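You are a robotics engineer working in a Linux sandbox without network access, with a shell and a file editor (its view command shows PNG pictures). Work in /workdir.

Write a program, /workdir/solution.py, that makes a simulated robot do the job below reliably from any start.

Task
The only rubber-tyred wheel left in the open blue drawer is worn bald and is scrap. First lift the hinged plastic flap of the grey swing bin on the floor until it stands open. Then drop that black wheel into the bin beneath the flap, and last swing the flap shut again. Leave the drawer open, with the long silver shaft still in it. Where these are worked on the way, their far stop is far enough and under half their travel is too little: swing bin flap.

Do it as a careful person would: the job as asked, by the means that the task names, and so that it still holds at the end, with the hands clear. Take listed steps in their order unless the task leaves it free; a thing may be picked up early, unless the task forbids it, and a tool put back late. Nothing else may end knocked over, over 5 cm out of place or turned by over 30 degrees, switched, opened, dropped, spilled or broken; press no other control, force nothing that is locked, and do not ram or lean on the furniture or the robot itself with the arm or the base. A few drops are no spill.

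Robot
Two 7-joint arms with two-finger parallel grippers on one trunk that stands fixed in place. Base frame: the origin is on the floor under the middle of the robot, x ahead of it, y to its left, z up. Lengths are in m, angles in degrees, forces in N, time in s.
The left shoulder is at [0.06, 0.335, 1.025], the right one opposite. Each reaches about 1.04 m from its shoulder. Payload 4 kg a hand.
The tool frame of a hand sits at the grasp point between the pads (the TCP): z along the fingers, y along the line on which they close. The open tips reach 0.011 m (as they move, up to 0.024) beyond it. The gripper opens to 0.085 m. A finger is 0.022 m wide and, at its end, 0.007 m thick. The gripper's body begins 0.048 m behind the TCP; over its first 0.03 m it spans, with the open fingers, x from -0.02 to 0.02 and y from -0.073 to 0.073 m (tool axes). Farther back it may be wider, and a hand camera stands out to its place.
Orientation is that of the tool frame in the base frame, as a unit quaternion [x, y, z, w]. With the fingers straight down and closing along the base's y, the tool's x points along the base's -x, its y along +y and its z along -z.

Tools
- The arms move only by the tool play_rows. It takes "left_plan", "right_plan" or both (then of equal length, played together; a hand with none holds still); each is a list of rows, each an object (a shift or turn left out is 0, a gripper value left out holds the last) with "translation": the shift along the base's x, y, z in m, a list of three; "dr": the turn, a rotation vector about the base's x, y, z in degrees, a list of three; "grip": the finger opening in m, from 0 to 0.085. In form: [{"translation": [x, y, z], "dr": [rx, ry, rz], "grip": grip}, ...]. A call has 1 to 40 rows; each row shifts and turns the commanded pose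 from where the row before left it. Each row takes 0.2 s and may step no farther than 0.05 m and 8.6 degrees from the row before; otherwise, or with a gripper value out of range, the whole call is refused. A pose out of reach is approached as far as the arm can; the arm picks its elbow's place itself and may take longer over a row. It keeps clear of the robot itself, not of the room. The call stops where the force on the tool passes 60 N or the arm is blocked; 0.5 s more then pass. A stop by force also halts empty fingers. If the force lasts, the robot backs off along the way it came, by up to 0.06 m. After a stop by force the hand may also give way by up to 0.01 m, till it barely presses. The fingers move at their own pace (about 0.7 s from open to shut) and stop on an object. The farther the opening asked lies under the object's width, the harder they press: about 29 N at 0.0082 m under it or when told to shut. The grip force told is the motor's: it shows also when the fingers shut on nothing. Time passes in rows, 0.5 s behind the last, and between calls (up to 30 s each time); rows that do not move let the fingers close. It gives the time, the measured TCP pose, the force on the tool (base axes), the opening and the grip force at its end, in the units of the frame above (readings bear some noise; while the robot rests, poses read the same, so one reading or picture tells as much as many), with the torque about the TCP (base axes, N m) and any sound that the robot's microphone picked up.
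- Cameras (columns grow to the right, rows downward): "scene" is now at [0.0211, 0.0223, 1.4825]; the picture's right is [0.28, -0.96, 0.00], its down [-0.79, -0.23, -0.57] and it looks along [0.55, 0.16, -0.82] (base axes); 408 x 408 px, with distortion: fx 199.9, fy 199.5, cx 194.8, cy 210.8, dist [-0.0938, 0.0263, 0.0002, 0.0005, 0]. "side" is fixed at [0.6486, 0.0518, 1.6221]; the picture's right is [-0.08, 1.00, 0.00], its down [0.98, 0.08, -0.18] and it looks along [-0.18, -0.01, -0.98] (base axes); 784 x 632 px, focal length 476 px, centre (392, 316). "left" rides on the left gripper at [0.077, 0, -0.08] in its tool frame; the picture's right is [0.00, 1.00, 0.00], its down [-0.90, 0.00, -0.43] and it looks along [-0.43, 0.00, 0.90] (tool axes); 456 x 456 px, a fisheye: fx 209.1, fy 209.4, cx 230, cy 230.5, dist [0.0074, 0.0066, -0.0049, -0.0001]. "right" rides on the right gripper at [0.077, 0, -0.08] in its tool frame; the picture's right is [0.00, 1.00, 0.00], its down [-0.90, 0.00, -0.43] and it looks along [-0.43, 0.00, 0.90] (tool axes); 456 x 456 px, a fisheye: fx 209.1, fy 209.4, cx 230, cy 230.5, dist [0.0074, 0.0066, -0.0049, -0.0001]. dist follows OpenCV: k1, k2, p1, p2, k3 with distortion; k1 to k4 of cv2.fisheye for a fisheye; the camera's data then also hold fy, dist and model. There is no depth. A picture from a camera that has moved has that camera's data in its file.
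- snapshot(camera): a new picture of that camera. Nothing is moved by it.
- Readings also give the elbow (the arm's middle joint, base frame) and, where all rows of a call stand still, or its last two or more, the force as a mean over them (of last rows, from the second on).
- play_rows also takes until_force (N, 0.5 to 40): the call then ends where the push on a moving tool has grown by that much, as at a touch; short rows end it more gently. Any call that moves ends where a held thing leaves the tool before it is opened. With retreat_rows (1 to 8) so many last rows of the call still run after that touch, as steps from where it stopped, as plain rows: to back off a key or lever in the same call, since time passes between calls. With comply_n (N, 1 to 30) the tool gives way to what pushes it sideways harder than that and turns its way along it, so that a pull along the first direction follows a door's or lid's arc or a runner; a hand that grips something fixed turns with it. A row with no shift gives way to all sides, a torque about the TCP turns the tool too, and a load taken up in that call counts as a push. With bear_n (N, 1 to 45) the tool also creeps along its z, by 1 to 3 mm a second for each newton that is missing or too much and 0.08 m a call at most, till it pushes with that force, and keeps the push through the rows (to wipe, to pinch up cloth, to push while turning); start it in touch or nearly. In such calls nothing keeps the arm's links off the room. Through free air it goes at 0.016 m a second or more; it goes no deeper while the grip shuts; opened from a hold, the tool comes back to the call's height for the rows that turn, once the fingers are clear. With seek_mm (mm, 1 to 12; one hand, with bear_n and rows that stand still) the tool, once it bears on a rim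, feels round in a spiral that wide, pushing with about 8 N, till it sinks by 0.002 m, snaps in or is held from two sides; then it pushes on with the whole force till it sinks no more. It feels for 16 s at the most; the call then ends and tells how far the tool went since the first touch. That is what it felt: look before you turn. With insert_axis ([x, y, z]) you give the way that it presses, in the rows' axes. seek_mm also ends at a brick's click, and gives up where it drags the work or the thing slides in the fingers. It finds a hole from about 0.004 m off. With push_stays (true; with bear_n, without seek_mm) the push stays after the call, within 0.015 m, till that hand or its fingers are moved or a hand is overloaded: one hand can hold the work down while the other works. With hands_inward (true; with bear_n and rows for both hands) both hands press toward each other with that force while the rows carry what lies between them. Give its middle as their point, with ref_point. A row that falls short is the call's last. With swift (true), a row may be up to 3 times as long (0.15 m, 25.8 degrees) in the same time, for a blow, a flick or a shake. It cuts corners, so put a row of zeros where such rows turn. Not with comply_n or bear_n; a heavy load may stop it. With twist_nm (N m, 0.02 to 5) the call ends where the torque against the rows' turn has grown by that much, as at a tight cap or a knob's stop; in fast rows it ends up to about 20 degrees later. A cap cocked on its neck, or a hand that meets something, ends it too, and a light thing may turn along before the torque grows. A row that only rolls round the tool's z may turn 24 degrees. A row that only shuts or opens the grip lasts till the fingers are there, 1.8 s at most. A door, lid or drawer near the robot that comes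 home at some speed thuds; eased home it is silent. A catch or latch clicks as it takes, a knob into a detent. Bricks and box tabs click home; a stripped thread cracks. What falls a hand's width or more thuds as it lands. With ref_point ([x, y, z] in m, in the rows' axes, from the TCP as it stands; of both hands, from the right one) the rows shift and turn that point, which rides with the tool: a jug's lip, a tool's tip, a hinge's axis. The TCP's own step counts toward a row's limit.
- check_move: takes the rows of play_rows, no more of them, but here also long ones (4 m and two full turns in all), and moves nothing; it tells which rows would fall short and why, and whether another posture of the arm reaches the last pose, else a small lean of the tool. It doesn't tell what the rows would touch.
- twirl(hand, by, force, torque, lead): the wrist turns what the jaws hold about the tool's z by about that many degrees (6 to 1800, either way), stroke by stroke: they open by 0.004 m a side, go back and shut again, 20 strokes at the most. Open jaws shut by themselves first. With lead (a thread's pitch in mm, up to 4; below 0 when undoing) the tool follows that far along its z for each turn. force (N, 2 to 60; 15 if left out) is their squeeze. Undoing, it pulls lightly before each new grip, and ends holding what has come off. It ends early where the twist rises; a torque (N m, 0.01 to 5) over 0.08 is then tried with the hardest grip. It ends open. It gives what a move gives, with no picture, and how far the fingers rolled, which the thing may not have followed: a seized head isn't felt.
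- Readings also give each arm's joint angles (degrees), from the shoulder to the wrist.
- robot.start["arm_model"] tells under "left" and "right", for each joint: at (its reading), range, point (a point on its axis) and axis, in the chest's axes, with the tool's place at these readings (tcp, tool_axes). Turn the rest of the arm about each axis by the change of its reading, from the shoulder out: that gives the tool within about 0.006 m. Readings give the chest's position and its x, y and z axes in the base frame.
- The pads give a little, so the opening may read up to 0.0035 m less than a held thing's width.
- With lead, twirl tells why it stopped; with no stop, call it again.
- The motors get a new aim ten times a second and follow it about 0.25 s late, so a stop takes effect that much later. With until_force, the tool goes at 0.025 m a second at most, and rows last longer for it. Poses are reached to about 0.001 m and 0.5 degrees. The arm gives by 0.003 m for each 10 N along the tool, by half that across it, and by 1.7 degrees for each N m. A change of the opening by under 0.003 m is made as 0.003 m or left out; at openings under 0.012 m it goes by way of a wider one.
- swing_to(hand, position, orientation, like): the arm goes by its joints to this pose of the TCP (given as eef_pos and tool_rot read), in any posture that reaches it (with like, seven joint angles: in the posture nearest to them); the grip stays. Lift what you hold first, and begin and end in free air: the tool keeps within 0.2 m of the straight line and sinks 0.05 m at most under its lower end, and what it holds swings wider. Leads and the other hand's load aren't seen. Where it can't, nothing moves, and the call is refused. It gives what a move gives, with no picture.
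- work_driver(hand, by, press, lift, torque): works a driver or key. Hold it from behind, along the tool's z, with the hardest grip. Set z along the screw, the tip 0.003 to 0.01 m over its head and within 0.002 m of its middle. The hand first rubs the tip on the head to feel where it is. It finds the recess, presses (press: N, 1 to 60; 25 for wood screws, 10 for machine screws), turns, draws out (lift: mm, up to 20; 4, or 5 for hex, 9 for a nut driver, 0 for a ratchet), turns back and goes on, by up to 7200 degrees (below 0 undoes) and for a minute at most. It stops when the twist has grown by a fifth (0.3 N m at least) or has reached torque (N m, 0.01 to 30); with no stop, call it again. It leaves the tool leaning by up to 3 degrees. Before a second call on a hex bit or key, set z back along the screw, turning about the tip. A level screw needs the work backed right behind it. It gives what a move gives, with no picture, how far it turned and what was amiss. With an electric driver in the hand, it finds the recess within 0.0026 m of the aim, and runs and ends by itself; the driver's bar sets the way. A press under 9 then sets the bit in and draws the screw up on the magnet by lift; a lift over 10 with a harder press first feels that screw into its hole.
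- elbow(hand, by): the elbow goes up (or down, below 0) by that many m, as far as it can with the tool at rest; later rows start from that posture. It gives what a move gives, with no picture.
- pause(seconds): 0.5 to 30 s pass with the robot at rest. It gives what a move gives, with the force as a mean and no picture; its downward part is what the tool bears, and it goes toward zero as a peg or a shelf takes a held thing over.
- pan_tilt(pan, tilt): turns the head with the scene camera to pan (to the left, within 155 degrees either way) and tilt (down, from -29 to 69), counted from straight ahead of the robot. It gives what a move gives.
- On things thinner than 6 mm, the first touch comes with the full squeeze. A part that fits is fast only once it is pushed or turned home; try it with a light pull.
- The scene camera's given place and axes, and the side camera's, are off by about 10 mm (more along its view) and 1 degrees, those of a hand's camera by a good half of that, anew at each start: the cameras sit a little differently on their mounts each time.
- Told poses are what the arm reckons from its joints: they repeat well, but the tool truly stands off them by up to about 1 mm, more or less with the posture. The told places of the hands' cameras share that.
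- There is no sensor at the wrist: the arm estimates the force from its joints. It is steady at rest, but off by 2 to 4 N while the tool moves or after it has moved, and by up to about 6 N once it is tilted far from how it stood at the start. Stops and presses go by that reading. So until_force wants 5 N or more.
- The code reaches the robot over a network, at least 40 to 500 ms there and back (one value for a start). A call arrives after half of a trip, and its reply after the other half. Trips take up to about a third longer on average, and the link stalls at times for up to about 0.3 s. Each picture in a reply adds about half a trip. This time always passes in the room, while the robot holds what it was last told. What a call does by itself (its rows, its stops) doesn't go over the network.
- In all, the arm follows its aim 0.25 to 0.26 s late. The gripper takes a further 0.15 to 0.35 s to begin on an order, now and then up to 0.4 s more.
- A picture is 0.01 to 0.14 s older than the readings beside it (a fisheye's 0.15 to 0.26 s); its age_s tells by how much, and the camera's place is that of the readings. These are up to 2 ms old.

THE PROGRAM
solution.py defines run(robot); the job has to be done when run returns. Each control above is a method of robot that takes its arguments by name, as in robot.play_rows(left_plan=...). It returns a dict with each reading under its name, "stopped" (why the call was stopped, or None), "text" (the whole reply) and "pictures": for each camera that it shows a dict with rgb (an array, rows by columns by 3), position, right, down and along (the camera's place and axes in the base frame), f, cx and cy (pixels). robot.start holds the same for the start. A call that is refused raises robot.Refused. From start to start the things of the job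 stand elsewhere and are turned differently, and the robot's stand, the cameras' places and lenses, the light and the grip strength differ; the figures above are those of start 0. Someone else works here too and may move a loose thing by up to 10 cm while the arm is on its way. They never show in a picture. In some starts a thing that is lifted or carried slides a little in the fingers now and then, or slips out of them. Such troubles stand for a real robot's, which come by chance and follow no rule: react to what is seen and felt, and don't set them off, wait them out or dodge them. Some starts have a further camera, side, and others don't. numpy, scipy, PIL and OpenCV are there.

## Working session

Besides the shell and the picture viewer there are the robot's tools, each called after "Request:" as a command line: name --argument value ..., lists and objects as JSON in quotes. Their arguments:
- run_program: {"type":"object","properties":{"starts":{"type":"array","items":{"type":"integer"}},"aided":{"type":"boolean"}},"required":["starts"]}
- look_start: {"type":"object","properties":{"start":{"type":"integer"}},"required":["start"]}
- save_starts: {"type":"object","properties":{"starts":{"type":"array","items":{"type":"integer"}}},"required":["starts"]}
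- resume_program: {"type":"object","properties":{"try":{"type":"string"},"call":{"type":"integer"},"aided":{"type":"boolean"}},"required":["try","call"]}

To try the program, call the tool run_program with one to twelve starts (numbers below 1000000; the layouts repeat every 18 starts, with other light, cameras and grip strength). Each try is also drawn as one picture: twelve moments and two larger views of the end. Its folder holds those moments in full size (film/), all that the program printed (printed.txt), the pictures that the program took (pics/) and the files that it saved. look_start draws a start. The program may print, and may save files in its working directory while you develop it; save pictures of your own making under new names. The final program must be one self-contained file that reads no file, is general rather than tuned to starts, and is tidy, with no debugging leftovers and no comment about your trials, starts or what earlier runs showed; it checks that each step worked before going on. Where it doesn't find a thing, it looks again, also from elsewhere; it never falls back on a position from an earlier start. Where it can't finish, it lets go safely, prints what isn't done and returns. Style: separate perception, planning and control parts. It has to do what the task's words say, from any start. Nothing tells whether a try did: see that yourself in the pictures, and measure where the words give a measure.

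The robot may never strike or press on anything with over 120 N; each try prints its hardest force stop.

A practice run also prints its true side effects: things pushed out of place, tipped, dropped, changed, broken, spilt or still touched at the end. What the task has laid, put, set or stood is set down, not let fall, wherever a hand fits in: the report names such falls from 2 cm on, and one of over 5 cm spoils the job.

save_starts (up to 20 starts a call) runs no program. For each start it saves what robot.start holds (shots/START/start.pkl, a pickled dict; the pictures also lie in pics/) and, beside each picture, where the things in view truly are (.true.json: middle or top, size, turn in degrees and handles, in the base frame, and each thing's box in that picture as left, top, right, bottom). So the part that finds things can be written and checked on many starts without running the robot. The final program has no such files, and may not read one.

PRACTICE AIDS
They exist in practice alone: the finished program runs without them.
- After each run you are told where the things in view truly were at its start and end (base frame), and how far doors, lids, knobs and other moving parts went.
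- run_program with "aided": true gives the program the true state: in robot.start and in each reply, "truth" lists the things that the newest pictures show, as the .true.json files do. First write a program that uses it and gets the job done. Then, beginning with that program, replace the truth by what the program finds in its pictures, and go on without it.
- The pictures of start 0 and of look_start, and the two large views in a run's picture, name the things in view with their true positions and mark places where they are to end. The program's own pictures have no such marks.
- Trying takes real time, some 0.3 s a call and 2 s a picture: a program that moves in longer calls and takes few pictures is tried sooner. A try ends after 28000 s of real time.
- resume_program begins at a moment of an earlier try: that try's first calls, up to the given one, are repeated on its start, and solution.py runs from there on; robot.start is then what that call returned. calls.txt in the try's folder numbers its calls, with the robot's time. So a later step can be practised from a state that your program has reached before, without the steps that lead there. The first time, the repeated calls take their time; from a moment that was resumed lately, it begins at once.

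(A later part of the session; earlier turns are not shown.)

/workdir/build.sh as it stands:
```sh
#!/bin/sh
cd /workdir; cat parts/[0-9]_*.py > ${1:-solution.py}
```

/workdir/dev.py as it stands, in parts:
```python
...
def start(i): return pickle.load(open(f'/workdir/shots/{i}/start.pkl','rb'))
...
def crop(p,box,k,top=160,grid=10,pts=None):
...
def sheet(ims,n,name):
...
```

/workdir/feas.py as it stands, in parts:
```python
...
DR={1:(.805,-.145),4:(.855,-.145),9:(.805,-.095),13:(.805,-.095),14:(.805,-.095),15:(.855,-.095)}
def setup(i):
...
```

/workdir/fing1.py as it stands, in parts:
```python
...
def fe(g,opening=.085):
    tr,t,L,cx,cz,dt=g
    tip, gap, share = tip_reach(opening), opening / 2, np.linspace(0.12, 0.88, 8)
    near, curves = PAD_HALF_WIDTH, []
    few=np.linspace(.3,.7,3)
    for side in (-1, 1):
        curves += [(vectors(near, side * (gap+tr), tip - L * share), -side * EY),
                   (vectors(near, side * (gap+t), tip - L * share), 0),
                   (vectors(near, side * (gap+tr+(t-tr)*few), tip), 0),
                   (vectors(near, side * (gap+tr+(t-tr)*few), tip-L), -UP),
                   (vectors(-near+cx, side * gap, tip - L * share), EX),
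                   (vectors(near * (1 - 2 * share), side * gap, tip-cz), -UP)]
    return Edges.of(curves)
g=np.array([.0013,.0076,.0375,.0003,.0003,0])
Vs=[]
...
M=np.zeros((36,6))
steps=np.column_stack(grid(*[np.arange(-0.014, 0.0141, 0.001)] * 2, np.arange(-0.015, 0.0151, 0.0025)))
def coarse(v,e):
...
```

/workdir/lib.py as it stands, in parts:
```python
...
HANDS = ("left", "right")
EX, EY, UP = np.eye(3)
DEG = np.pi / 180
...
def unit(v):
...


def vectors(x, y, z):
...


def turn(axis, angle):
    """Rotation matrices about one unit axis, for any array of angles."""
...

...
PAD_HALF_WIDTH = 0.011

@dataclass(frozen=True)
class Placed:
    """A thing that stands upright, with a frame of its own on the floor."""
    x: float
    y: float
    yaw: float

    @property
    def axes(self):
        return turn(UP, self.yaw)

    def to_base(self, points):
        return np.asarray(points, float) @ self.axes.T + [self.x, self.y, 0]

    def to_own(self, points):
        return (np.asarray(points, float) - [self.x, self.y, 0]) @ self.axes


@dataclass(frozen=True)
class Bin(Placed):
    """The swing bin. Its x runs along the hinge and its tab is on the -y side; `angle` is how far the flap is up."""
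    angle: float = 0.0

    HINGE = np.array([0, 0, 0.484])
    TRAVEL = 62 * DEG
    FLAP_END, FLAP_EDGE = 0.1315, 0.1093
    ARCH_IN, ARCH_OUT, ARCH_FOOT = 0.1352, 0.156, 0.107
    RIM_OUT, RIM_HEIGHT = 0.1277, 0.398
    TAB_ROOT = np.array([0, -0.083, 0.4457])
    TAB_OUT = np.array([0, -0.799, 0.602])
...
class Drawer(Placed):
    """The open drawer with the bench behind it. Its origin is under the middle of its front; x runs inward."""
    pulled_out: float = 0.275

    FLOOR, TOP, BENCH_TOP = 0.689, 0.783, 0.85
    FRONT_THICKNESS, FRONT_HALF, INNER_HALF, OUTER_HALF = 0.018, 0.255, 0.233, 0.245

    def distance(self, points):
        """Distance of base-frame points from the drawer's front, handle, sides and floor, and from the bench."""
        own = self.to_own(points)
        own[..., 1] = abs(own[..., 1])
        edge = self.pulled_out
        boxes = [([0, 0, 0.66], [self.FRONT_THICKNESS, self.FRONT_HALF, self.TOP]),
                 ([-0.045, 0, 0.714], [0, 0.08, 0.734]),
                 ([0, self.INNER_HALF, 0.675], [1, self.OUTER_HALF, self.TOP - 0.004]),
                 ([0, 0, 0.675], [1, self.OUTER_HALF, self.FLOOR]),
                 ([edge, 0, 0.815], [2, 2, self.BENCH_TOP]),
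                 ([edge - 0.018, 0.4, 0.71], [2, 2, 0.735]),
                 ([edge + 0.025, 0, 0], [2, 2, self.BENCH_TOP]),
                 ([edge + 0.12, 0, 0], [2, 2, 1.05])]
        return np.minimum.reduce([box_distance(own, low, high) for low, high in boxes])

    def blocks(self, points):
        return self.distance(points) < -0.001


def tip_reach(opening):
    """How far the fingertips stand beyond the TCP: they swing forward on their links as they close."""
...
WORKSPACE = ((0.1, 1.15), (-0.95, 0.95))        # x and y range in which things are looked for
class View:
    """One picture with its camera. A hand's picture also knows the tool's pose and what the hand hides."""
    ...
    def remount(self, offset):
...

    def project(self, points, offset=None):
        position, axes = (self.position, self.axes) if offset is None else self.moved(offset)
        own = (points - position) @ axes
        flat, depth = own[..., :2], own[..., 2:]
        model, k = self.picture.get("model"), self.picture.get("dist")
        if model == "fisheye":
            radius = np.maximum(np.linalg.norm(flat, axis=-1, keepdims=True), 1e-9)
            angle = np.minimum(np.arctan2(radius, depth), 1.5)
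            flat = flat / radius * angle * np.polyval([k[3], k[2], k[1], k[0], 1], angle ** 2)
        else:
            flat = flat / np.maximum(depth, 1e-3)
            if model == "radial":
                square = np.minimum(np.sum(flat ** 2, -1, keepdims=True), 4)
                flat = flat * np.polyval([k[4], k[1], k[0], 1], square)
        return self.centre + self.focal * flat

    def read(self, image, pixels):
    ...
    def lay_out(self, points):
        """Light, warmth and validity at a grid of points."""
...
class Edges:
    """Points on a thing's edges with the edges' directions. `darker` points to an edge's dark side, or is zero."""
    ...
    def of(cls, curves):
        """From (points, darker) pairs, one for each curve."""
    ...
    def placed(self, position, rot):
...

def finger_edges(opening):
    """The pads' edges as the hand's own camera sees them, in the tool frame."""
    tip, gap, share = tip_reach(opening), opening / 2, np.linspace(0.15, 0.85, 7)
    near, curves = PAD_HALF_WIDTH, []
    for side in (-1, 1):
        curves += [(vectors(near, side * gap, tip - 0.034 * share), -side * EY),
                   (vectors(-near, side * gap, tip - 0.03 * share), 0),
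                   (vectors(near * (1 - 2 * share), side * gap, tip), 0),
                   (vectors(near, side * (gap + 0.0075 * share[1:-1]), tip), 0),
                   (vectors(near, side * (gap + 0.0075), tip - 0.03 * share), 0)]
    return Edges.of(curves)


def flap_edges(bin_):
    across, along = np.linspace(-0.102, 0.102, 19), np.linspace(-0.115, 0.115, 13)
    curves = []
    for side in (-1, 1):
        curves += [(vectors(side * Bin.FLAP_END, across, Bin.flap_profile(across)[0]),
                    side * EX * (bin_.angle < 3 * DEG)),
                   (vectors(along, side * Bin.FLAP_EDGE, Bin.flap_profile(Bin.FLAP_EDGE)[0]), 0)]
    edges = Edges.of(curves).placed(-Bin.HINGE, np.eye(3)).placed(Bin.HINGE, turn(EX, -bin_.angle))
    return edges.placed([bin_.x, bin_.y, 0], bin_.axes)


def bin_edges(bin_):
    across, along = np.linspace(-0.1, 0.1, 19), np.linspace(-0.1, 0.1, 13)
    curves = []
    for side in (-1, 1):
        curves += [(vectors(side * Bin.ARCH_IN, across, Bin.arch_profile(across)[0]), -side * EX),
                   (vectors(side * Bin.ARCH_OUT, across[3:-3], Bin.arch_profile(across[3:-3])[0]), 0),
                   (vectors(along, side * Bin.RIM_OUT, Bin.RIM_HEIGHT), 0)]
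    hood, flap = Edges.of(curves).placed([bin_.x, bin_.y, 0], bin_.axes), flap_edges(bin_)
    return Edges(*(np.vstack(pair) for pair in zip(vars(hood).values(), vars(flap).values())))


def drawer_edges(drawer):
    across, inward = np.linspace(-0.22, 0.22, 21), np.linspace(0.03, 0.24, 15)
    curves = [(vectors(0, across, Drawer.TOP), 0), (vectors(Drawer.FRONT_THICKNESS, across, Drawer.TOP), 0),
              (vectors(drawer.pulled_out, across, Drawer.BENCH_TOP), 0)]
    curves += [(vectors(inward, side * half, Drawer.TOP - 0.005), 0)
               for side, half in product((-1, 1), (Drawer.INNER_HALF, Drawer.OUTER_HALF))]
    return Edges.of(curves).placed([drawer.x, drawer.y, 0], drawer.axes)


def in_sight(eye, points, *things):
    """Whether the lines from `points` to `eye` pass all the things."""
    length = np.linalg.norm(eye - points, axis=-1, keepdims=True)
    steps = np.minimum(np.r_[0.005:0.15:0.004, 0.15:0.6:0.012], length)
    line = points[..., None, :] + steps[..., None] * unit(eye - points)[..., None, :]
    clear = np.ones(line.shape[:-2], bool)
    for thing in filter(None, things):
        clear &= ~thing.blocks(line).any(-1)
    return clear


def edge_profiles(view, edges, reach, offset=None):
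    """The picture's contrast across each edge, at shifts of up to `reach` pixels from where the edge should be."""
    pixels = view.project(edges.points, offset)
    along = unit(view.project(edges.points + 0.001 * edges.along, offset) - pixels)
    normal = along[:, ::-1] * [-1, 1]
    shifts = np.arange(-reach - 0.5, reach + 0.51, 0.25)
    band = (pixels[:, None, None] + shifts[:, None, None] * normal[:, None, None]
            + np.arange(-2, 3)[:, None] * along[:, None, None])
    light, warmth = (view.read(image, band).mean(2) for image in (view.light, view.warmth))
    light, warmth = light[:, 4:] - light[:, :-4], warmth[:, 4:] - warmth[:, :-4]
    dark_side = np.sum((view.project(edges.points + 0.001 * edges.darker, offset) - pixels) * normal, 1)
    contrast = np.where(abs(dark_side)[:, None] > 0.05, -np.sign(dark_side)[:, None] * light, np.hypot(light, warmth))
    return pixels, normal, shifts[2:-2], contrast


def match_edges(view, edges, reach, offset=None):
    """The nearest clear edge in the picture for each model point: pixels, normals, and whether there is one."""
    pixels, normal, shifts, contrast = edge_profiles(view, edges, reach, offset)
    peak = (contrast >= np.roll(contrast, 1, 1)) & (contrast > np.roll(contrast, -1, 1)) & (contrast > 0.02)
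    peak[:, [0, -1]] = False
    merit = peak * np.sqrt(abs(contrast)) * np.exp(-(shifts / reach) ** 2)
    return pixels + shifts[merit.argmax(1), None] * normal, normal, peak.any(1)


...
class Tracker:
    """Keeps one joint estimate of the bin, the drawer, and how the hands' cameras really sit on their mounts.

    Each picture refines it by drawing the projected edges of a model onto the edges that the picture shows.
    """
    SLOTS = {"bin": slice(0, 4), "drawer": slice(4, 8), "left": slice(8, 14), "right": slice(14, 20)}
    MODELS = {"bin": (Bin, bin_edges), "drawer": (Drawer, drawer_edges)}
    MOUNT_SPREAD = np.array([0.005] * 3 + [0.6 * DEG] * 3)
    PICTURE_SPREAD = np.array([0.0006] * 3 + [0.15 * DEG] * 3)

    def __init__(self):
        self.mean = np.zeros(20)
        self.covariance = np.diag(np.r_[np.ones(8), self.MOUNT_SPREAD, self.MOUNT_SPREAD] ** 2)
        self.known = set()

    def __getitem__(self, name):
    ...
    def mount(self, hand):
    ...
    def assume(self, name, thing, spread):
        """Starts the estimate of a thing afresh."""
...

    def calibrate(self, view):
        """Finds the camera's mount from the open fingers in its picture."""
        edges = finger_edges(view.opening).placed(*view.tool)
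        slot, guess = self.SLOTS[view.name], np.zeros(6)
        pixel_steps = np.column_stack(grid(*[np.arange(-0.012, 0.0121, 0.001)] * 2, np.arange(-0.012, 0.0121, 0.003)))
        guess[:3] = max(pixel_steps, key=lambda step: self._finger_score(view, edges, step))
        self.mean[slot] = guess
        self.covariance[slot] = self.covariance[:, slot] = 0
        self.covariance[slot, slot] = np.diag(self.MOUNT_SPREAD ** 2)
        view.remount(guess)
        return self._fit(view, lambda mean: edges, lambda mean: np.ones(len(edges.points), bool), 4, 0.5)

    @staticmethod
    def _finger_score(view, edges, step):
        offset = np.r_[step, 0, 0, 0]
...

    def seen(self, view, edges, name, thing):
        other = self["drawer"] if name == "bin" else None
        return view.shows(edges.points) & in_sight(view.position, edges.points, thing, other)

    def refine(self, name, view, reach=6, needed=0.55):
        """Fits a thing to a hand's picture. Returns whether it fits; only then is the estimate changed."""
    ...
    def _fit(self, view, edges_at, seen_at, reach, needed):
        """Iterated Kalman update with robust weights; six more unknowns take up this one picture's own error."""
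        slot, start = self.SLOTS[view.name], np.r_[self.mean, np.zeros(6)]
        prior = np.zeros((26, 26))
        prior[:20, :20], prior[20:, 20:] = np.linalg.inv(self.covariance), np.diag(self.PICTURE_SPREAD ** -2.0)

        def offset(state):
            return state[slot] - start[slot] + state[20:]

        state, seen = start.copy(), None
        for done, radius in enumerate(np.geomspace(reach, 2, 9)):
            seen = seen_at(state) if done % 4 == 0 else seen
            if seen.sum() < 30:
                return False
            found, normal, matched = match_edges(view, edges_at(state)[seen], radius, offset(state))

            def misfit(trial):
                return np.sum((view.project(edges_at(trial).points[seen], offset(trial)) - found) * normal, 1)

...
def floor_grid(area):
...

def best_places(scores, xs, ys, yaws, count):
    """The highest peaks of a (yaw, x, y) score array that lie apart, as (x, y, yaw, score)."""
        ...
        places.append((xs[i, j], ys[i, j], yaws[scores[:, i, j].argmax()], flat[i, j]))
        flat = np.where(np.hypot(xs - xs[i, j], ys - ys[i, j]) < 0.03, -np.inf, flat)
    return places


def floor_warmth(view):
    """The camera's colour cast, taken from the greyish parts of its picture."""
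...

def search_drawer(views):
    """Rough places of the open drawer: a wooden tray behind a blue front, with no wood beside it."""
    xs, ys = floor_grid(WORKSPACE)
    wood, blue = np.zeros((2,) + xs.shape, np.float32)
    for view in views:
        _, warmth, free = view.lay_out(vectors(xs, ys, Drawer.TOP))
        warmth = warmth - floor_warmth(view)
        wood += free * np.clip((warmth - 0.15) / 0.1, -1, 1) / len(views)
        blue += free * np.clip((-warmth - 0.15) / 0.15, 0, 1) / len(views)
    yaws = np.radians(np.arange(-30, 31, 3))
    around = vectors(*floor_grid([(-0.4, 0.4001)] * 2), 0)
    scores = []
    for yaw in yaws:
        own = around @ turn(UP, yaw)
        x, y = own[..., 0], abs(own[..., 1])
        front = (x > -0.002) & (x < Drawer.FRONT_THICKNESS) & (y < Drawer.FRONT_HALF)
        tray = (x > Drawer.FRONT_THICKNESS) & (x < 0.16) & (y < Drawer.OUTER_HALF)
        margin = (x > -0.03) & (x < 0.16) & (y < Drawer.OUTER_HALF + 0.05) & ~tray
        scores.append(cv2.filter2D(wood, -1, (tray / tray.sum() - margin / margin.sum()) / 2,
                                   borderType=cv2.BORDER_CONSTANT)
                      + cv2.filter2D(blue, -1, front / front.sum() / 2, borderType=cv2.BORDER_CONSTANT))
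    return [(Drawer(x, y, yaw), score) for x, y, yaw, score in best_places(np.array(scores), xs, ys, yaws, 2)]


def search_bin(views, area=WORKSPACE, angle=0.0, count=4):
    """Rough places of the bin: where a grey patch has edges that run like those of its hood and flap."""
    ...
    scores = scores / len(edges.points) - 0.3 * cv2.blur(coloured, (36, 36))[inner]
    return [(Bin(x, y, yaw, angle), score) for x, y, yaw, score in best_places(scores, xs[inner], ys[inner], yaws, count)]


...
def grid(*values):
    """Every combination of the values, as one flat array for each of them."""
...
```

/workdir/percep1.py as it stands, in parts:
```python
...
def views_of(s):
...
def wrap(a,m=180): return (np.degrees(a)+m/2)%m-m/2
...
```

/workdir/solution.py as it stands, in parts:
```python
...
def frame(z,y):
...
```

View /workdir/my/a.png

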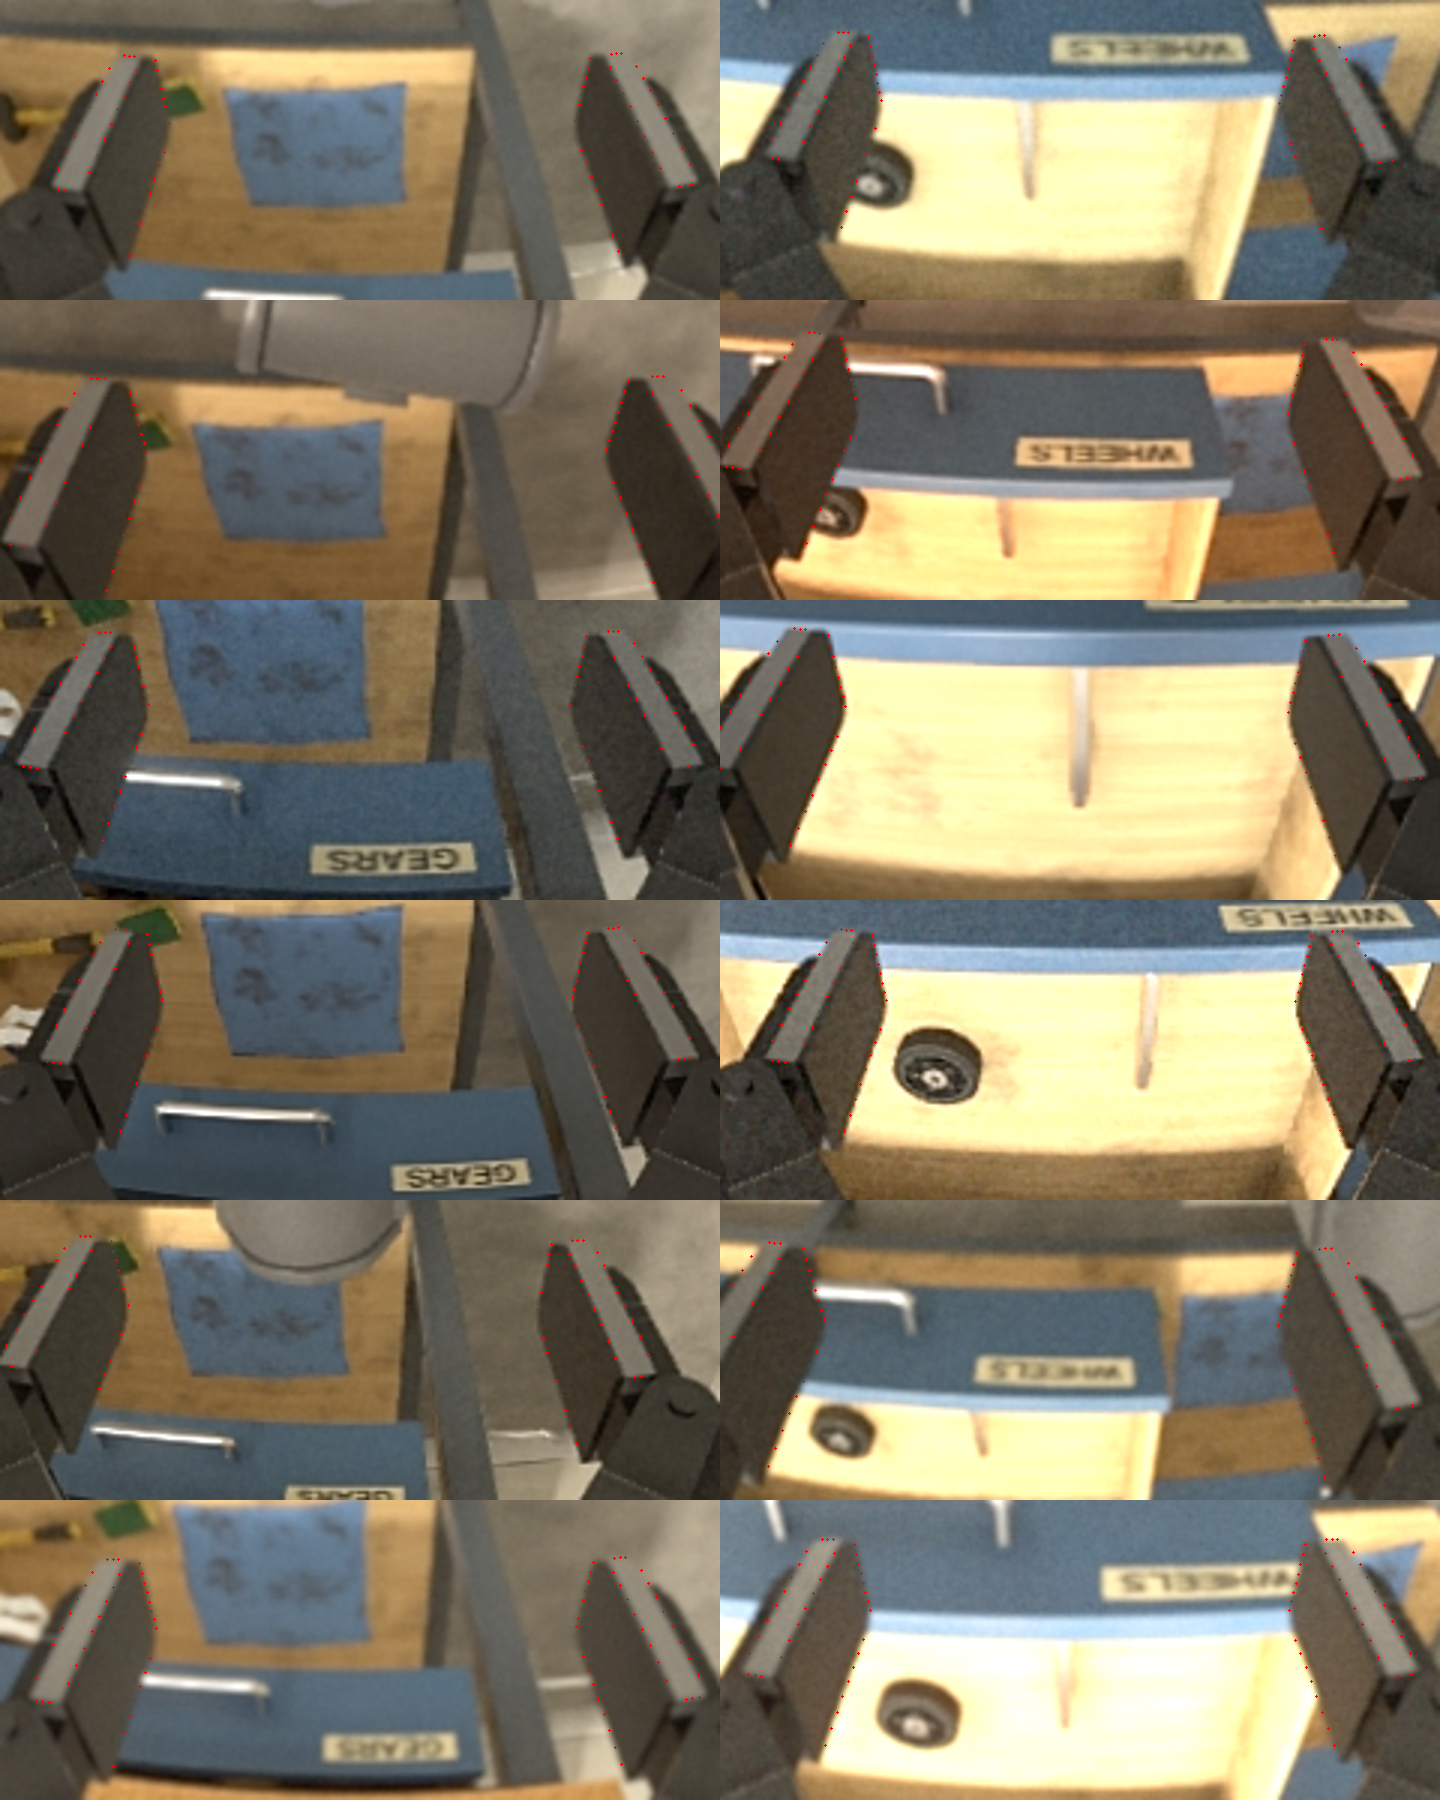

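```bash
cd /workdir; python - <<'E'
s=open('fing1.py').read()
s=s.replace("tr,t,L,cx,cz,dt=g","tr,t,L,cx,cz,dt=g; cz=.0004")
s=s.replace("(vectors(near, side * (gap+tr), tip - L * share)","(vectors(near, side * (gap+tr), tip -dt- (L-dt) * share)")
s=s.replace("(vectors(near, side * (gap+t), tip - L * share)","(vectors(near, side * (gap+t), tip -dt- (L-dt) * share)")
s=s.replace("(gap+tr+(t-tr)*few), tip), 0)","(gap+tr+(t-tr)*few), tip-dt), 0)")
s=s.replace("g=np.array([.0013,.0076,.0375,.0003,.0003,0])","g=np.array([.0013,.0069,.0375,.0006,.0003,.0028]); Tracker.MOUNT_SPREAD=np.array([.004,.004,.007]+[.6*DEG]*3)")
s=s.replace("np.arange(-0.015, 0.0151, 0.0025)","np.arange(-0.024, 0.0241, 0.002)")
open('fing1.py','w').write(s)
E
time python fing1.py
```

```text
3 [ 1.21  6.72 37.55  0.49  0.3   3.02] 826.9954753822443
2.5 [ 1.24  6.74 37.52  0.52  0.3   3.01] 725.660439463626
2 [ 1.18  6.67 37.58  0.44  0.3   3.13] 696.7172504029278
2 [ 1.26  6.77 37.48  0.55  0.3   2.95] 694.3068206648413
1.5 [ 1.19  6.69 37.58  0.46  0.3   3.12] 680.5821030683825
[[ -2.02  -1.93  -4.92   0.37  -0.14   0.13]
 [ -2.1    1.18  -7.3   -0.07   0.74  -0.65]
 [ -4.17  -3.04  12.25  -0.05   0.52  -0.05]
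 [  1.46   3.56   2.41   0.82  -0.17  -0.64]
 [  0.4    3.41   0.09   0.12   0.21   0.09]
 [  2.44   5.16   5.95   0.97   0.03  -0.57]
 [ -1.06   1.38  -3.82  -0.63   0.23   0.19]
 [ -3.04   1.99  -3.69   0.05   0.31  -0.37]
 [  4.81   0.78  -3.43  -0.32   0.49  -0.24]
 [  4.84   0.92   9.98  -0.34   0.55  -0.31]
 [ -1.02  -2.68   0.17  -0.16   0.05   0.14]
 [ -0.9    1.34  -0.32   0.06   0.33   0.  ]
 [ -0.96  -7.39  11.23  -0.59  -0.07  -0.68]
 [  1.6    5.07  -7.64   0.11   0.38   0.63]
 [  1.38  -0.5    6.07  -0.43   0.27   0.22]
 [  3.54  -6.23 -12.83  -0.68  -0.19  -0.18]
 [  0.01  -1.57   2.34   0.08   1.    -0.34]
 [ -0.31  -3.81   4.34  -0.26   0.6   -0.24]
 [ -0.86   4.39  -2.47  -0.46   0.55  -0.13]
 [ -4.68   9.55   4.09   0.05   0.48  -0.05]
 [ -3.6    3.09   4.49  -0.09  -0.35   0.16]
 [  9.16  -1.73  -3.53   0.05   0.13   0.72]
 [ -2.08   2.09 -13.65  -0.15   0.27   0.11]
 [  3.75  -0.61   2.67   0.45   0.34   0.32]
 [  2.41  -5.29   0.38  -0.45   0.56   0.43]
 [  2.72  -3.11   3.18   0.51  -0.03  -0.59]
 [ -4.92   3.02  -9.82   0.16   0.05  -0.17]
 [ -1.77  -2.14  10.2    0.83  -0.23   0.6 ]
 [ -8.62   6.78   2.41   0.13   0.05   0.24]
 [ -6.46   6.13  -4.56  -0.82   0.01  -0.11]
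 [  1.62  -3.44   2.06   0.15   0.29   0.22]
 [ -0.89   2.41  -4.05  -0.37  -0.16  -0.12]
 [  4.62   7.4   -6.62   0.63   0.25  -0.82]
 [  5.78  -3.02  -8.38   0.66   0.33   0.06]
 [  0.82   2.69  18.11   0.38   0.32  -0.29]
 [ -0.72  -3.17   1.05   1.07   0.5   -1.03]]
mean [ 0.03  0.63  0.18  0.05  0.23 -0.09] sd [3.59 3.96 7.01 0.47 0.3  0.4 ]
0.93 0.93 0.92 0.97 1.0 0.99 0.99 0.93 0.93 0.84 0.96 0.84 0.92 0.97 0.97 1.0 0.97 0.92 0.96 0.95 0.99 0.92 0.91 0.89 0.96 0.92 0.96 0.93 0.96 0.96 0.99 0.96 0.96 0.89 0.91 0.89 
real	0m14.444s
user	0m13.620s
sys	0m1.008s
```

```bash
cd /workdir; python - <<'E'
import re
s=open('parts/2_perception.py').read()
a=s.index('def finger_edges'); b=s.index('def flap_edges')
s=s[:a]+'''def finger_edges(opening):
    """The edges of the pads' metal backs and rubber faces as the hand's own camera sees them, in the tool frame."""
    tip, gap, near = tip_reach(opening), opening / 2, PAD_HALF_WIDTH
    share, across = np.linspace(0.12, 0.88, 8), np.linspace(0.0029, 0.0051, 3)
    along, curves = tip - 0.003 - 0.0345 * share, []
    for side in (-1, 1):
        curves += [(vectors(near, side * (gap + 0.0012), along), -side * EY),
                   (vectors(near, side * (gap + 0.0067), along), 0),
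                   (vectors(near, side * (gap + across), tip - 0.003), 0),
                   (vectors(near, side * (gap + across), tip - 0.0375), -UP),
                   (vectors(0.0005 - near, side * gap, along), EX),
                   (vectors(near * (1 - 2 * share), side * gap, tip - 0.0004), -UP)]
    return Edges.of(curves)


'''+s[b:]
a=s.index('    def calibrate'); b=s.index('    def seen(')
s=s[:a]+'''    def calibrate(self, view):
        """Finds the camera's mount from the open fingers in its picture."""
        edges = finger_edges(view.opening).placed(*view.tool)
        shifts = np.column_stack(grid(*[np.arange(-0.014, 0.0141, 0.001)] * 2, np.arange(-0.024, 0.0241, 0.002)))
        _, normal, dark_side = edge_normals(view, edges)
        pixels = view.project(edges.points - (shifts @ view.axes.T)[:, None])
        step = view.read(view.light, pixels - 1.5 * normal) - view.read(view.light, pixels + 1.5 * normal)
        contrast = np.where(dark_side, dark_side * step, abs(step))
        shift = shifts[np.argmax(np.sum(contrast / (abs(contrast) + 0.15), 1))]
        self.mean[self.SLOTS[view.name]] += np.r_[shift, 0, 0, 0]
        view.remount(np.r_[shift, 0, 0, 0])
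        return self._fit(view, lambda mean: edges, lambda mean: np.ones(len(edges.points), bool), 3, 0.6)

'''+s[b:]
s=s.replace("MOUNT_SPREAD = np.array([0.005] * 3 + [0.6 * DEG] * 3)","MOUNT_SPREAD = np.array([0.004, 0.004, 0.007] + [0.55 * DEG] * 3)")
a=s.index('def edge_profiles'); b=s.index('def match_edges')
s=s[:a]+'''def edge_normals(view, edges, offset=None):
    """Pixels of the edge points, the edges' normals there, and on which side of them it is darker (1, -1 or 0)."""
    pixels = view.project(edges.points, offset)
    normal = unit(view.project(edges.points + 0.001 * edges.along, offset) - pixels)[:, ::-1] * [-1, 1]
    darker = np.sum((view.project(edges.points + 0.001 * edges.darker, offset) - pixels) * normal, 1)
    return pixels, normal, np.sign(darker) * (abs(darker) > 0.05)


def edge_profiles(view, edges, reach, offset=None):
    """The picture's contrast across each edge, at shifts of up to `reach` pixels from where the edge should be."""
    pixels, normal, dark_side = edge_normals(view, edges, offset)
    shifts = np.arange(-reach - 0.5, reach + 0.51, 0.25)
    band = (pixels[:, None, None] + shifts[:, None, None] * normal[:, None, None]
            + np.arange(-2, 3)[:, None] * (normal[:, ::-1] * [1, -1])[:, None, None])
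    light, warmth = (view.read(image, band).mean(2) for image in (view.light, view.warmth))
    light, warmth = light[:, 4:] - light[:, :-4], warmth[:, 4:] - warmth[:, :-4]
    contrast = np.where(dark_side[:, None], -dark_side[:, None] * light, np.hypot(light, warmth))
    return pixels, normal, shifts[2:-2], contrast


'''+s[b:]
a=s.index('def search_drawer'); b=s.index('def search_bin')
s=s[:a]+'''def search_drawer(views):
    """Rough places of drawer fronts, nearest first: lines of a drawer's width with blue before and wood behind."""
    xs, ys = floor_grid(WORKSPACE)
    border = np.zeros(xs.shape, np.float32)
    for view in views:
        _, warmth, free = view.lay_out(vectors(xs, ys, Drawer.TOP))
        warmth = warmth - floor_warmth(view)
        blue, wood = (free * np.clip((sign * warmth - 0.08) / 0.12, 0, 1) for sign in (-1, 1))
        border = np.maximum(border, np.minimum(np.roll(blue, 3, 0), np.roll(wood, -3, 0)))
    yaws = np.radians(np.arange(-36, 37, 2))
    around = vectors(*floor_grid([(-0.35, 0.3501)] * 2), 0)
    scores = []
    for yaw in yaws:
        own = around @ turn(UP, yaw)
        line = np.exp(-((own[..., 0] - Drawer.FRONT_THICKNESS) / 0.008) ** 2)
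        within, beside = line * (abs(own[..., 1]) < Drawer.OUTER_HALF), line * (abs(own[..., 1]) < 0.32)
        scores.append(cv2.filter2D(border, -1, (2 * within - beside) / within.sum(), borderType=cv2.BORDER_CONSTANT))
    places = best_places(np.array(scores), xs, ys, yaws, 4, 0.2)
    return [Drawer(x, y, yaw) for x, y, yaw, score in sorted(places) if score > 0.4]


'''+s[b:]
s=s.replace("def best_places(scores, xs, ys, yaws, count):","def best_places(scores, xs, ys, yaws, count, apart):").replace("ys - ys[i, j]) < 0.03,","ys - ys[i, j]) < apart,")
s=s.replace("best_places(scores, xs[inner], ys[inner], yaws, count)]","best_places(scores, xs[inner], ys[inner], yaws, count, 0.03)]")
s=s.replace('''    def project(self, points''','''    def hide(self, points):
        """Leaves out the part of the picture that these points span."""
        cv2.fillConvexPoly(self.free, cv2.convexHull(np.clip(self.project(points), -999, 999).astype(np.int32)), 0)

    def project(self, points''')
open('parts/2_perception.py','w').write(s)
E
./build.sh lib.py
cat > percep2.py <<'E'
from percep1 import *
DR.update({9:(.855,-.095),13:(.855,-.095)})
for i in range(18):
    s,arms,b,d,w=setup(i); V=views_of(s); tr=Tracker(); t=time.time(); out=f'{i:2d}'
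    for h in HANDS:
        ok=tr.calibrate(V[h]); out+=f' {tr.agreement:.2f}'
    vs=[V[k] for k in ('scene','left','right')]
    D=search_drawer(vs); f=lambda c:f'{(c.x-d.x)*1000:4.0f} {(c.y-d.y)*1000:4.0f} {wrap(c.yaw):4.1f} {c.pulled_out:.3f}'
    out+=f' n{len(D)} '+f(D[0]); tr.assume('drawer',D[0],[.015,.02,3*DEG,.02])
    for h in ('right','left'):
        ok=tr.refine('drawer',V[h],8); out+=f' | {tr.agreement:.2f} '+f(tr['drawer'])
    dd=tr['drawer']; box=dd.to_base(vectors(*grid(np.linspace(-.005,.3,8),np.linspace(-.26,.26,11),(.655,.79))))
    for v in vs: v.hide(box)
    B=search_bin(vs)
    out+=' B '+' | '.join(f'{(c.x-b.x)*1000:4.0f} {(c.y-b.y)*1000:4.0f} {wrap(c.yaw-b.yaw):3.0f} {sc:.2f}' for c,sc in B[:3])
    print(out,f'{time.time()-t:.1f}',flush=True)
E
python percep2.py
```

```text
 0 0.96 0.95 n4   23  -15 -2.0 0.275 | 0.74   16  -15  0.0 0.275 | 0.74   16  -15  0.0 0.275 B    4  -12  -0 0.45 |  -26   -7  -0 0.32 |   14  -42  -8 0.32 1.5
 1 0.95 0.97 n4    8  205 -2.0 0.275 | 0.97    8  205 -2.0 0.275 | 0.97    8  205 -2.0 0.275 B   -2   -5   2 0.40 |  -32   -5  10 0.33 |   28  -10  -6 0.28 1.3
 2 1.00 0.99 n4   -2  205  6.0 0.275 | 0.41   -2  205  6.0 0.275 | 0.47   -2  205  6.0 0.275 B    3   -2   2 0.53 |  -27    3   6 0.34 |   33   -7   2 0.32 1.5
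 3 0.99 0.99 n4   -7  195  6.0 0.275 | 0.44   -7  195  6.0 0.275 | 0.55   -6  205  5.0 0.275 B   -2   -3  -1 0.50 |  -32  -18  -5 0.33 |   23   17   7 0.29 1.6
 4 0.96 0.89 n4   -2  280 -2.0 0.275 | 0.59   -6  270  0.1 0.281 | 0.51   -6  270  0.1 0.281 B   -4   -6  -1 0.30 |  -34   -6   3 0.25 |  -64  -11  -1 0.23 1.4
 5 0.99 0.99 n4  -12  200  8.0 0.275 | 0.34  -12  200  8.0 0.275 | 0.43  -12  200  8.0 0.275 B   -3   -3  -0 0.36 |    2  -33  -8 0.28 |  -23   22   8 0.24 1.5
 6 0.93 0.99 n4  -12  190  4.0 0.275 | 0.54  -12  190  4.0 0.275 | 0.43  -12  190  4.0 0.275 B   -5   -6   1 0.51 |  -10  -36  -3 0.35 |    0   24   5 0.30 1.5
 7 0.99 1.00 n4   -7  235  6.0 0.275 | 0.42   -7  235  6.0 0.275 | 0.51   -7  235  6.0 0.275 B    0    2  -0 0.44 |   10   32  -0 0.35 |  -10  -28   4 0.29 1.6
 8 0.97 0.97 n4   -7  185  4.0 0.275 | 0.66   -3  180  0.7 0.292 | 0.66   -3  180  0.7 0.292 B   -2   -4   1 0.48 |  -32   -9   1 0.36 |   28   -4  -7 0.30 1.3
 9 0.97 0.96 n4    3   20  4.0 0.275 | 0.75   -4   29  0.3 0.275 | 0.57   -4   28  0.3 0.275 B   -4   -8   1 0.48 |  -24  -33  -3 0.35 |  -49  -83   1 0.31 1.6
10 0.99 0.99 n4    8   20  0.0 0.275 | 0.99    8   20  0.0 0.275 | 0.99    8   20  0.0 0.275 B    0   -0  -1 0.47 |  -20   25   7 0.32 |   20  -25  -9 0.29 1.2
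11 0.89 0.93 n4   -7  235  8.0 0.275 | 0.19   -7  235  8.0 0.275 | 0.53   -7  235  8.0 0.275 B   -8   17   2 0.22 | -243    2   2 0.18 |  -13  127  10 0.17 1.6
12 0.99 0.93 n4   13  150 10.0 0.275 | 0.27   13  150 10.0 0.275 | 0.56   13  151 10.4 0.275 B   -2   -1  -1 0.40 |   -7  -31  -1 0.29 |   18   89   7 0.28 1.5
13 0.96 0.93 n4    3  225  0.0 0.275 | 0.61    0  223 -0.2 0.280 | 0.62   -3  221 -0.0 0.277 B   -5    2   3 0.46 |  -30   22  11 0.31 |  -30  -18   3 0.28 1.5
14 0.99 0.97 n4  -12  -25 -2.0 0.275 | 0.97  -12  -25 -2.0 0.275 | 0.97  -12  -25 -2.0 0.275 B   -5   -5   2 0.48 |  -25  -30   2 0.34 |  -35   10  14 0.30 1.4
15 0.99 0.96 n4   -2  155  0.0 0.275 | 0.96   -2  155  0.0 0.275 | 0.50   -2  155  0.0 0.275 B   -4   -1  -1 0.40 |  -29   19   7 0.30 |   16  -26  -5 0.27 1.4
16 1.00 0.92 n4  -12    5 -2.0 0.275 | 0.59  -16   11 -2.9 0.296 | 0.81  -15   16 -1.8 0.296 B  -11  -13  -2 0.27 |  -41   -8   2 0.23 |  -31  -38  -6 0.22 1.6
17 0.95 0.93 n4   -7 -155  2.0 0.275 | 0.56    0 -147  0.3 0.275 | 0.56    0 -147  0.3 0.275 B    1   -3   0 0.40 |   16   27  12 0.26 |  -24   17   0 0.26 1.4
```

```bash
cd /workdir; python - <<'E'
s=open('parts/2_perception.py').read()
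a=s.index('@dataclass\nclass Edges'); b=s.index('def finger_edges')
s=s[:a]+'''@dataclass
class Edges:
    """Points on a thing's edges with the edges' directions.

    `darker` points to an edge's dark side, or is zero where that varies. Where `tinted`, it means the bluer side.
    """
    points: np.ndarray
    along: np.ndarray
    darker: np.ndarray
    tinted: np.ndarray

    @classmethod
    def of(cls, curves, tinted=False):
        """From (points, darker) pairs, one for each curve."""
        points = np.vstack([curve for curve, _ in curves])
        return cls(points, np.vstack([unit(np.gradient(curve, axis=0)) for curve, _ in curves]),
                   np.vstack([np.zeros_like(curve) + darker for curve, darker in curves]), np.full(len(points), tinted))

    def placed(self, position, rot):
        return Edges(self.points @ rot.T + position, self.along @ rot.T, self.darker @ rot.T, self.tinted)

    def __getitem__(self, chosen):
        return Edges(*(part[chosen] for part in vars(self).values()))

    def __add__(self, other):
        return Edges(*(np.concatenate(pair) for pair in zip(vars(self).values(), vars(other).values())))


'''+s[b:]
s=s.replace('''    hood, flap = Edges.of(curves).placed([bin_.x, bin_.y, 0], bin_.axes), flap_edges(bin_)
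    return Edges(*(np.vstack(pair) for pair in zip(vars(hood).values(), vars(flap).values())))
''','''    return Edges.of(curves).placed([bin_.x, bin_.y, 0], bin_.axes) + flap_edges(bin_)
''')
a=s.index('def drawer_edges'); b=s.index('def in_sight')
s=s[:a]+'''def drawer_edges(drawer):
    across, inward = np.linspace(-0.22, 0.22, 21), np.linspace(0.03, 0.24, 15)
    paint = [(vectors(Drawer.FRONT_THICKNESS, across, Drawer.TOP), -EX)]
    curves = [(vectors(0, across, Drawer.TOP), 0), (vectors(drawer.pulled_out, across[::2], Drawer.BENCH_TOP), 0)]
    for side in (-1, 1):
        paint += [(vectors(np.linspace(0.004, 0.014, 3), side * Drawer.FRONT_HALF, Drawer.TOP), -side * EY)]
        curves += [(vectors(inward, side * Drawer.INNER_HALF, Drawer.SIDE_TOP), -side * EY),
                   (vectors(inward, side * Drawer.OUTER_HALF, Drawer.SIDE_TOP), side * EY)]
    return (Edges.of(paint, tinted=True) + Edges.of(curves)).placed([drawer.x, drawer.y, 0], drawer.axes)


'''+s[b:]
s=s.replace("contrast = np.where(dark_side[:, None], -dark_side[:, None] * light, np.hypot(light, warmth))",
"signed = -dark_side[:, None] * np.where(edges.tinted[:, None], warmth, light)\n    contrast = np.where(dark_side[:, None], signed, np.hypot(light, warmth))")
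s=s.replace('''    places = best_places(np.array(scores), xs, ys, yaws, 4, 0.2)
    return [Drawer(x, y, yaw) for x, y, yaw, score in sorted(places) if score > 0.4]''','''    scores = np.array(scores)
    places = best_places(np.where(scores > 0.45, scores - 1.5 * xs, -np.inf), xs, ys, yaws, 2, 0.2)
    return [Drawer(x, y, yaw) for x, y, yaw, score in places if np.isfinite(score)]''')
s=s.replace('"""Rough places of drawer fronts, nearest first: lines of a drawer\'s width with blue before and wood behind."""','"""Rough places of the front that sticks out: a line of a drawer\'s width with blue before and wood behind it."""')
s=s.replace("        if seen.sum() < 30","        if seen.sum() < 30").replace("        state, seen = start.copy(), None\n","        state, seen, self.agreement = start.copy(), None, 0\n")
open('parts/2_perception.py','w').write(s)
s=open('parts/1_shapes.py').read()
s=s.replace("FLOOR, TOP, BENCH_TOP = 0.689, 0.783, 0.85","FLOOR, SIDE_TOP, TOP, BENCH_TOP = 0.689, 0.778, 0.783, 0.85").replace("self.TOP - 0.004","self.SIDE_TOP")
open('parts/1_shapes.py','w').write(s)
E
./build.sh lib.py; python percep2.py
cat > drw.py <<'E'
from percep1 import *
import pickle
def mk(p):
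    h=p['cam']; return View(h,p,(np.array(p['pose'][h+'_eef_pos']),Rotation.from_quat(p['pose'][h+'_tool_rot']).as_matrix()),p['pose'][h+'_opening'])
def show(v,pts,box=(0,0,456,456),k=2,top=230):
    q={**v.picture,'position':v.position,'right':v.axes[:,0],'down':v.axes[:,1],'along':v.axes[:,2]}
    return dev.crop(q,box,k,top,0,pts)
if __name__=='__main__':
    s,arms,b,d,w=setup(0); V=views_of(s); tr=Tracker()
    for h in HANDS: tr.calibrate(V[h])
    S=pickle.load(open('runs/002_start0/shots.pkl','rb'))[7:9]+pickle.load(open('runs/004_start0/shots.pkl','rb'))[:3]
    ims=[]
    for p in S[:4]:
        v=mk(p); v.remount(tr.mount(v.name)); ims.append(show(v,drawer_edges(d).points,(30,0,426,340)))
    dev.sheet(ims,2,'a.png')
E
python drw.py
```

```text
 0 0.96 0.95 n2   13   35  6.0 0.275 | 0.39   13   35  6.0 0.275 | 0.00   13   35  6.0 0.275 B    4  -12  -0 0.45 |  -26   -7  -0 0.32 |   14  -42  -8 0.32 1.7
 1 0.95 0.97 n2   13    5  2.0 0.275 | 0.91    5   12  0.1 0.275 | 0.00    5   12  0.1 0.275 B   -2   -5   2 0.40 |  -32   -5  10 0.33 |   28  -10  -6 0.29 1.5
 2 1.00 0.99 n2    3    5 -2.0 0.275 | 0.85   -1   -9  0.1 0.275 | 0.00   -1   -9  0.1 0.275 B    3   -2   2 0.53 |  -27    3   2 0.34 |   33   -7   2 0.32 1.6
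 3 0.99 0.99 n2    3   -5  0.0 0.275 | 0.88   -0  -16 -0.1 0.275 | 0.56   -0  -11  0.1 0.275 B    3   -3  -1 0.50 |  -27  -18  -5 0.35 |   23   22  11 0.29 1.7
 4 0.96 0.89 n2    3   80  4.0 0.275 | 0.47    3   80  4.0 0.275 | 0.56    0  114  5.2 0.275 B   -4   -6  -1 0.32 |  -34   -6   3 0.24 |  -64  -11  -1 0.22 1.6
 5 0.99 0.99 n2   -7  -20 -4.0 0.275 | 0.59   -0  -34  0.2 0.275 | 0.40   -0  -34  0.2 0.275 B   -3   -3  -0 0.43 |    2  -33  -8 0.31 |  -33  -18  -0 0.27 1.8
 6 0.93 0.99 n2   -7  -10 -2.0 0.275 | 0.00   -7  -10 -2.0 0.275 | 0.47   -7  -10 -2.0 0.275 B   -5   -6   1 0.51 |  -10  -36  -3 0.35 |    0   24   5 0.30 1.7
 7 0.99 1.00 n2    3   35 -2.0 0.275 | 0.00    3   35 -2.0 0.275 | 0.00    3   35 -2.0 0.275 B    0    7  -0 0.49 |   10   37   4 0.38 |  -10  -23  -0 0.36 1.5
 8 0.97 0.97 n2   -2  -15  0.0 0.275 | 0.78   -2  -14  0.2 0.287 | 0.00   -2  -14  0.2 0.287 B   -2   -4   1 0.48 |  -32   -9   1 0.36 |   28   -4  -7 0.29 1.6
 9 0.97 0.96 n2    3   20  4.0 0.275 | 0.63   -4   21  0.4 0.275 | 0.41   -4   21  0.4 0.275 B   -4   -8   1 0.49 |  -24  -33  -3 0.35 |  -49  -83   1 0.31 1.7
10 0.99 0.99 n2    8   20  0.0 0.275 | 0.00    8   20  0.0 0.275 | 0.00    8   20  0.0 0.275 B    0   -0  -1 0.47 |  -20   25   7 0.32 |   20  -25  -9 0.29 1.4
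11 0.89 0.93 n2    3   35 -4.0 0.275 | 0.34    3   35 -4.0 0.275 | 0.81   11   16 -0.5 0.275 B   -8   17   2 0.36 |  -38   17  -6 0.26 |   -3  -13  -2 0.25 1.7
12 0.99 0.93 n2   33   10  0.0 0.275 | 0.27   33   10  0.0 0.275 | 0.00   33   10  0.0 0.275 B   -2   -1  -1 0.42 |   23   89   3 0.33 |   -7  -31  -5 0.30 1.6
13 0.96 0.93 n2    8   25  2.0 0.275 | 0.93    1   15  0.4 0.279 | 0.86   -0   15  0.5 0.281 B   -5    2   3 0.48 |  -30   22  11 0.31 |  -30  -18   3 0.30 1.7
14 0.99 0.97 n2  -12  -25 -2.0 0.275 | 0.00  -12  -25 -2.0 0.275 | 0.00  -12  -25 -2.0 0.275 B   -5   -5   2 0.48 |  -25  -30   2 0.34 |  -35   10  14 0.30 1.5
15 0.99 0.96 n2    8  -45  4.0 0.275 | 0.85   -2  -35  0.4 0.275 | 0.00   -2  -35  0.4 0.275 B   -4   -1  -1 0.41 |  -29   19   7 0.30 |   16  -26  -5 0.29 1.6
16 1.00 0.92 n2  -17  -10  0.0 0.275 | 0.84   -3    9 -0.0 0.287 | 0.82   -5   16  0.1 0.285 B  -21  -13  -2 0.27 |  -51  -13   2 0.21 |  -11   17  10 0.21 1.6
17 0.95 0.93 n2   -7   45 -4.0 0.275 | 0.43   -7   45 -4.0 0.275 | 0.00   -7   45 -4.0 0.275 B    1   -3   0 0.40 |   16   27  12 0.26 |  -24   17   0 0.26 1.5
```

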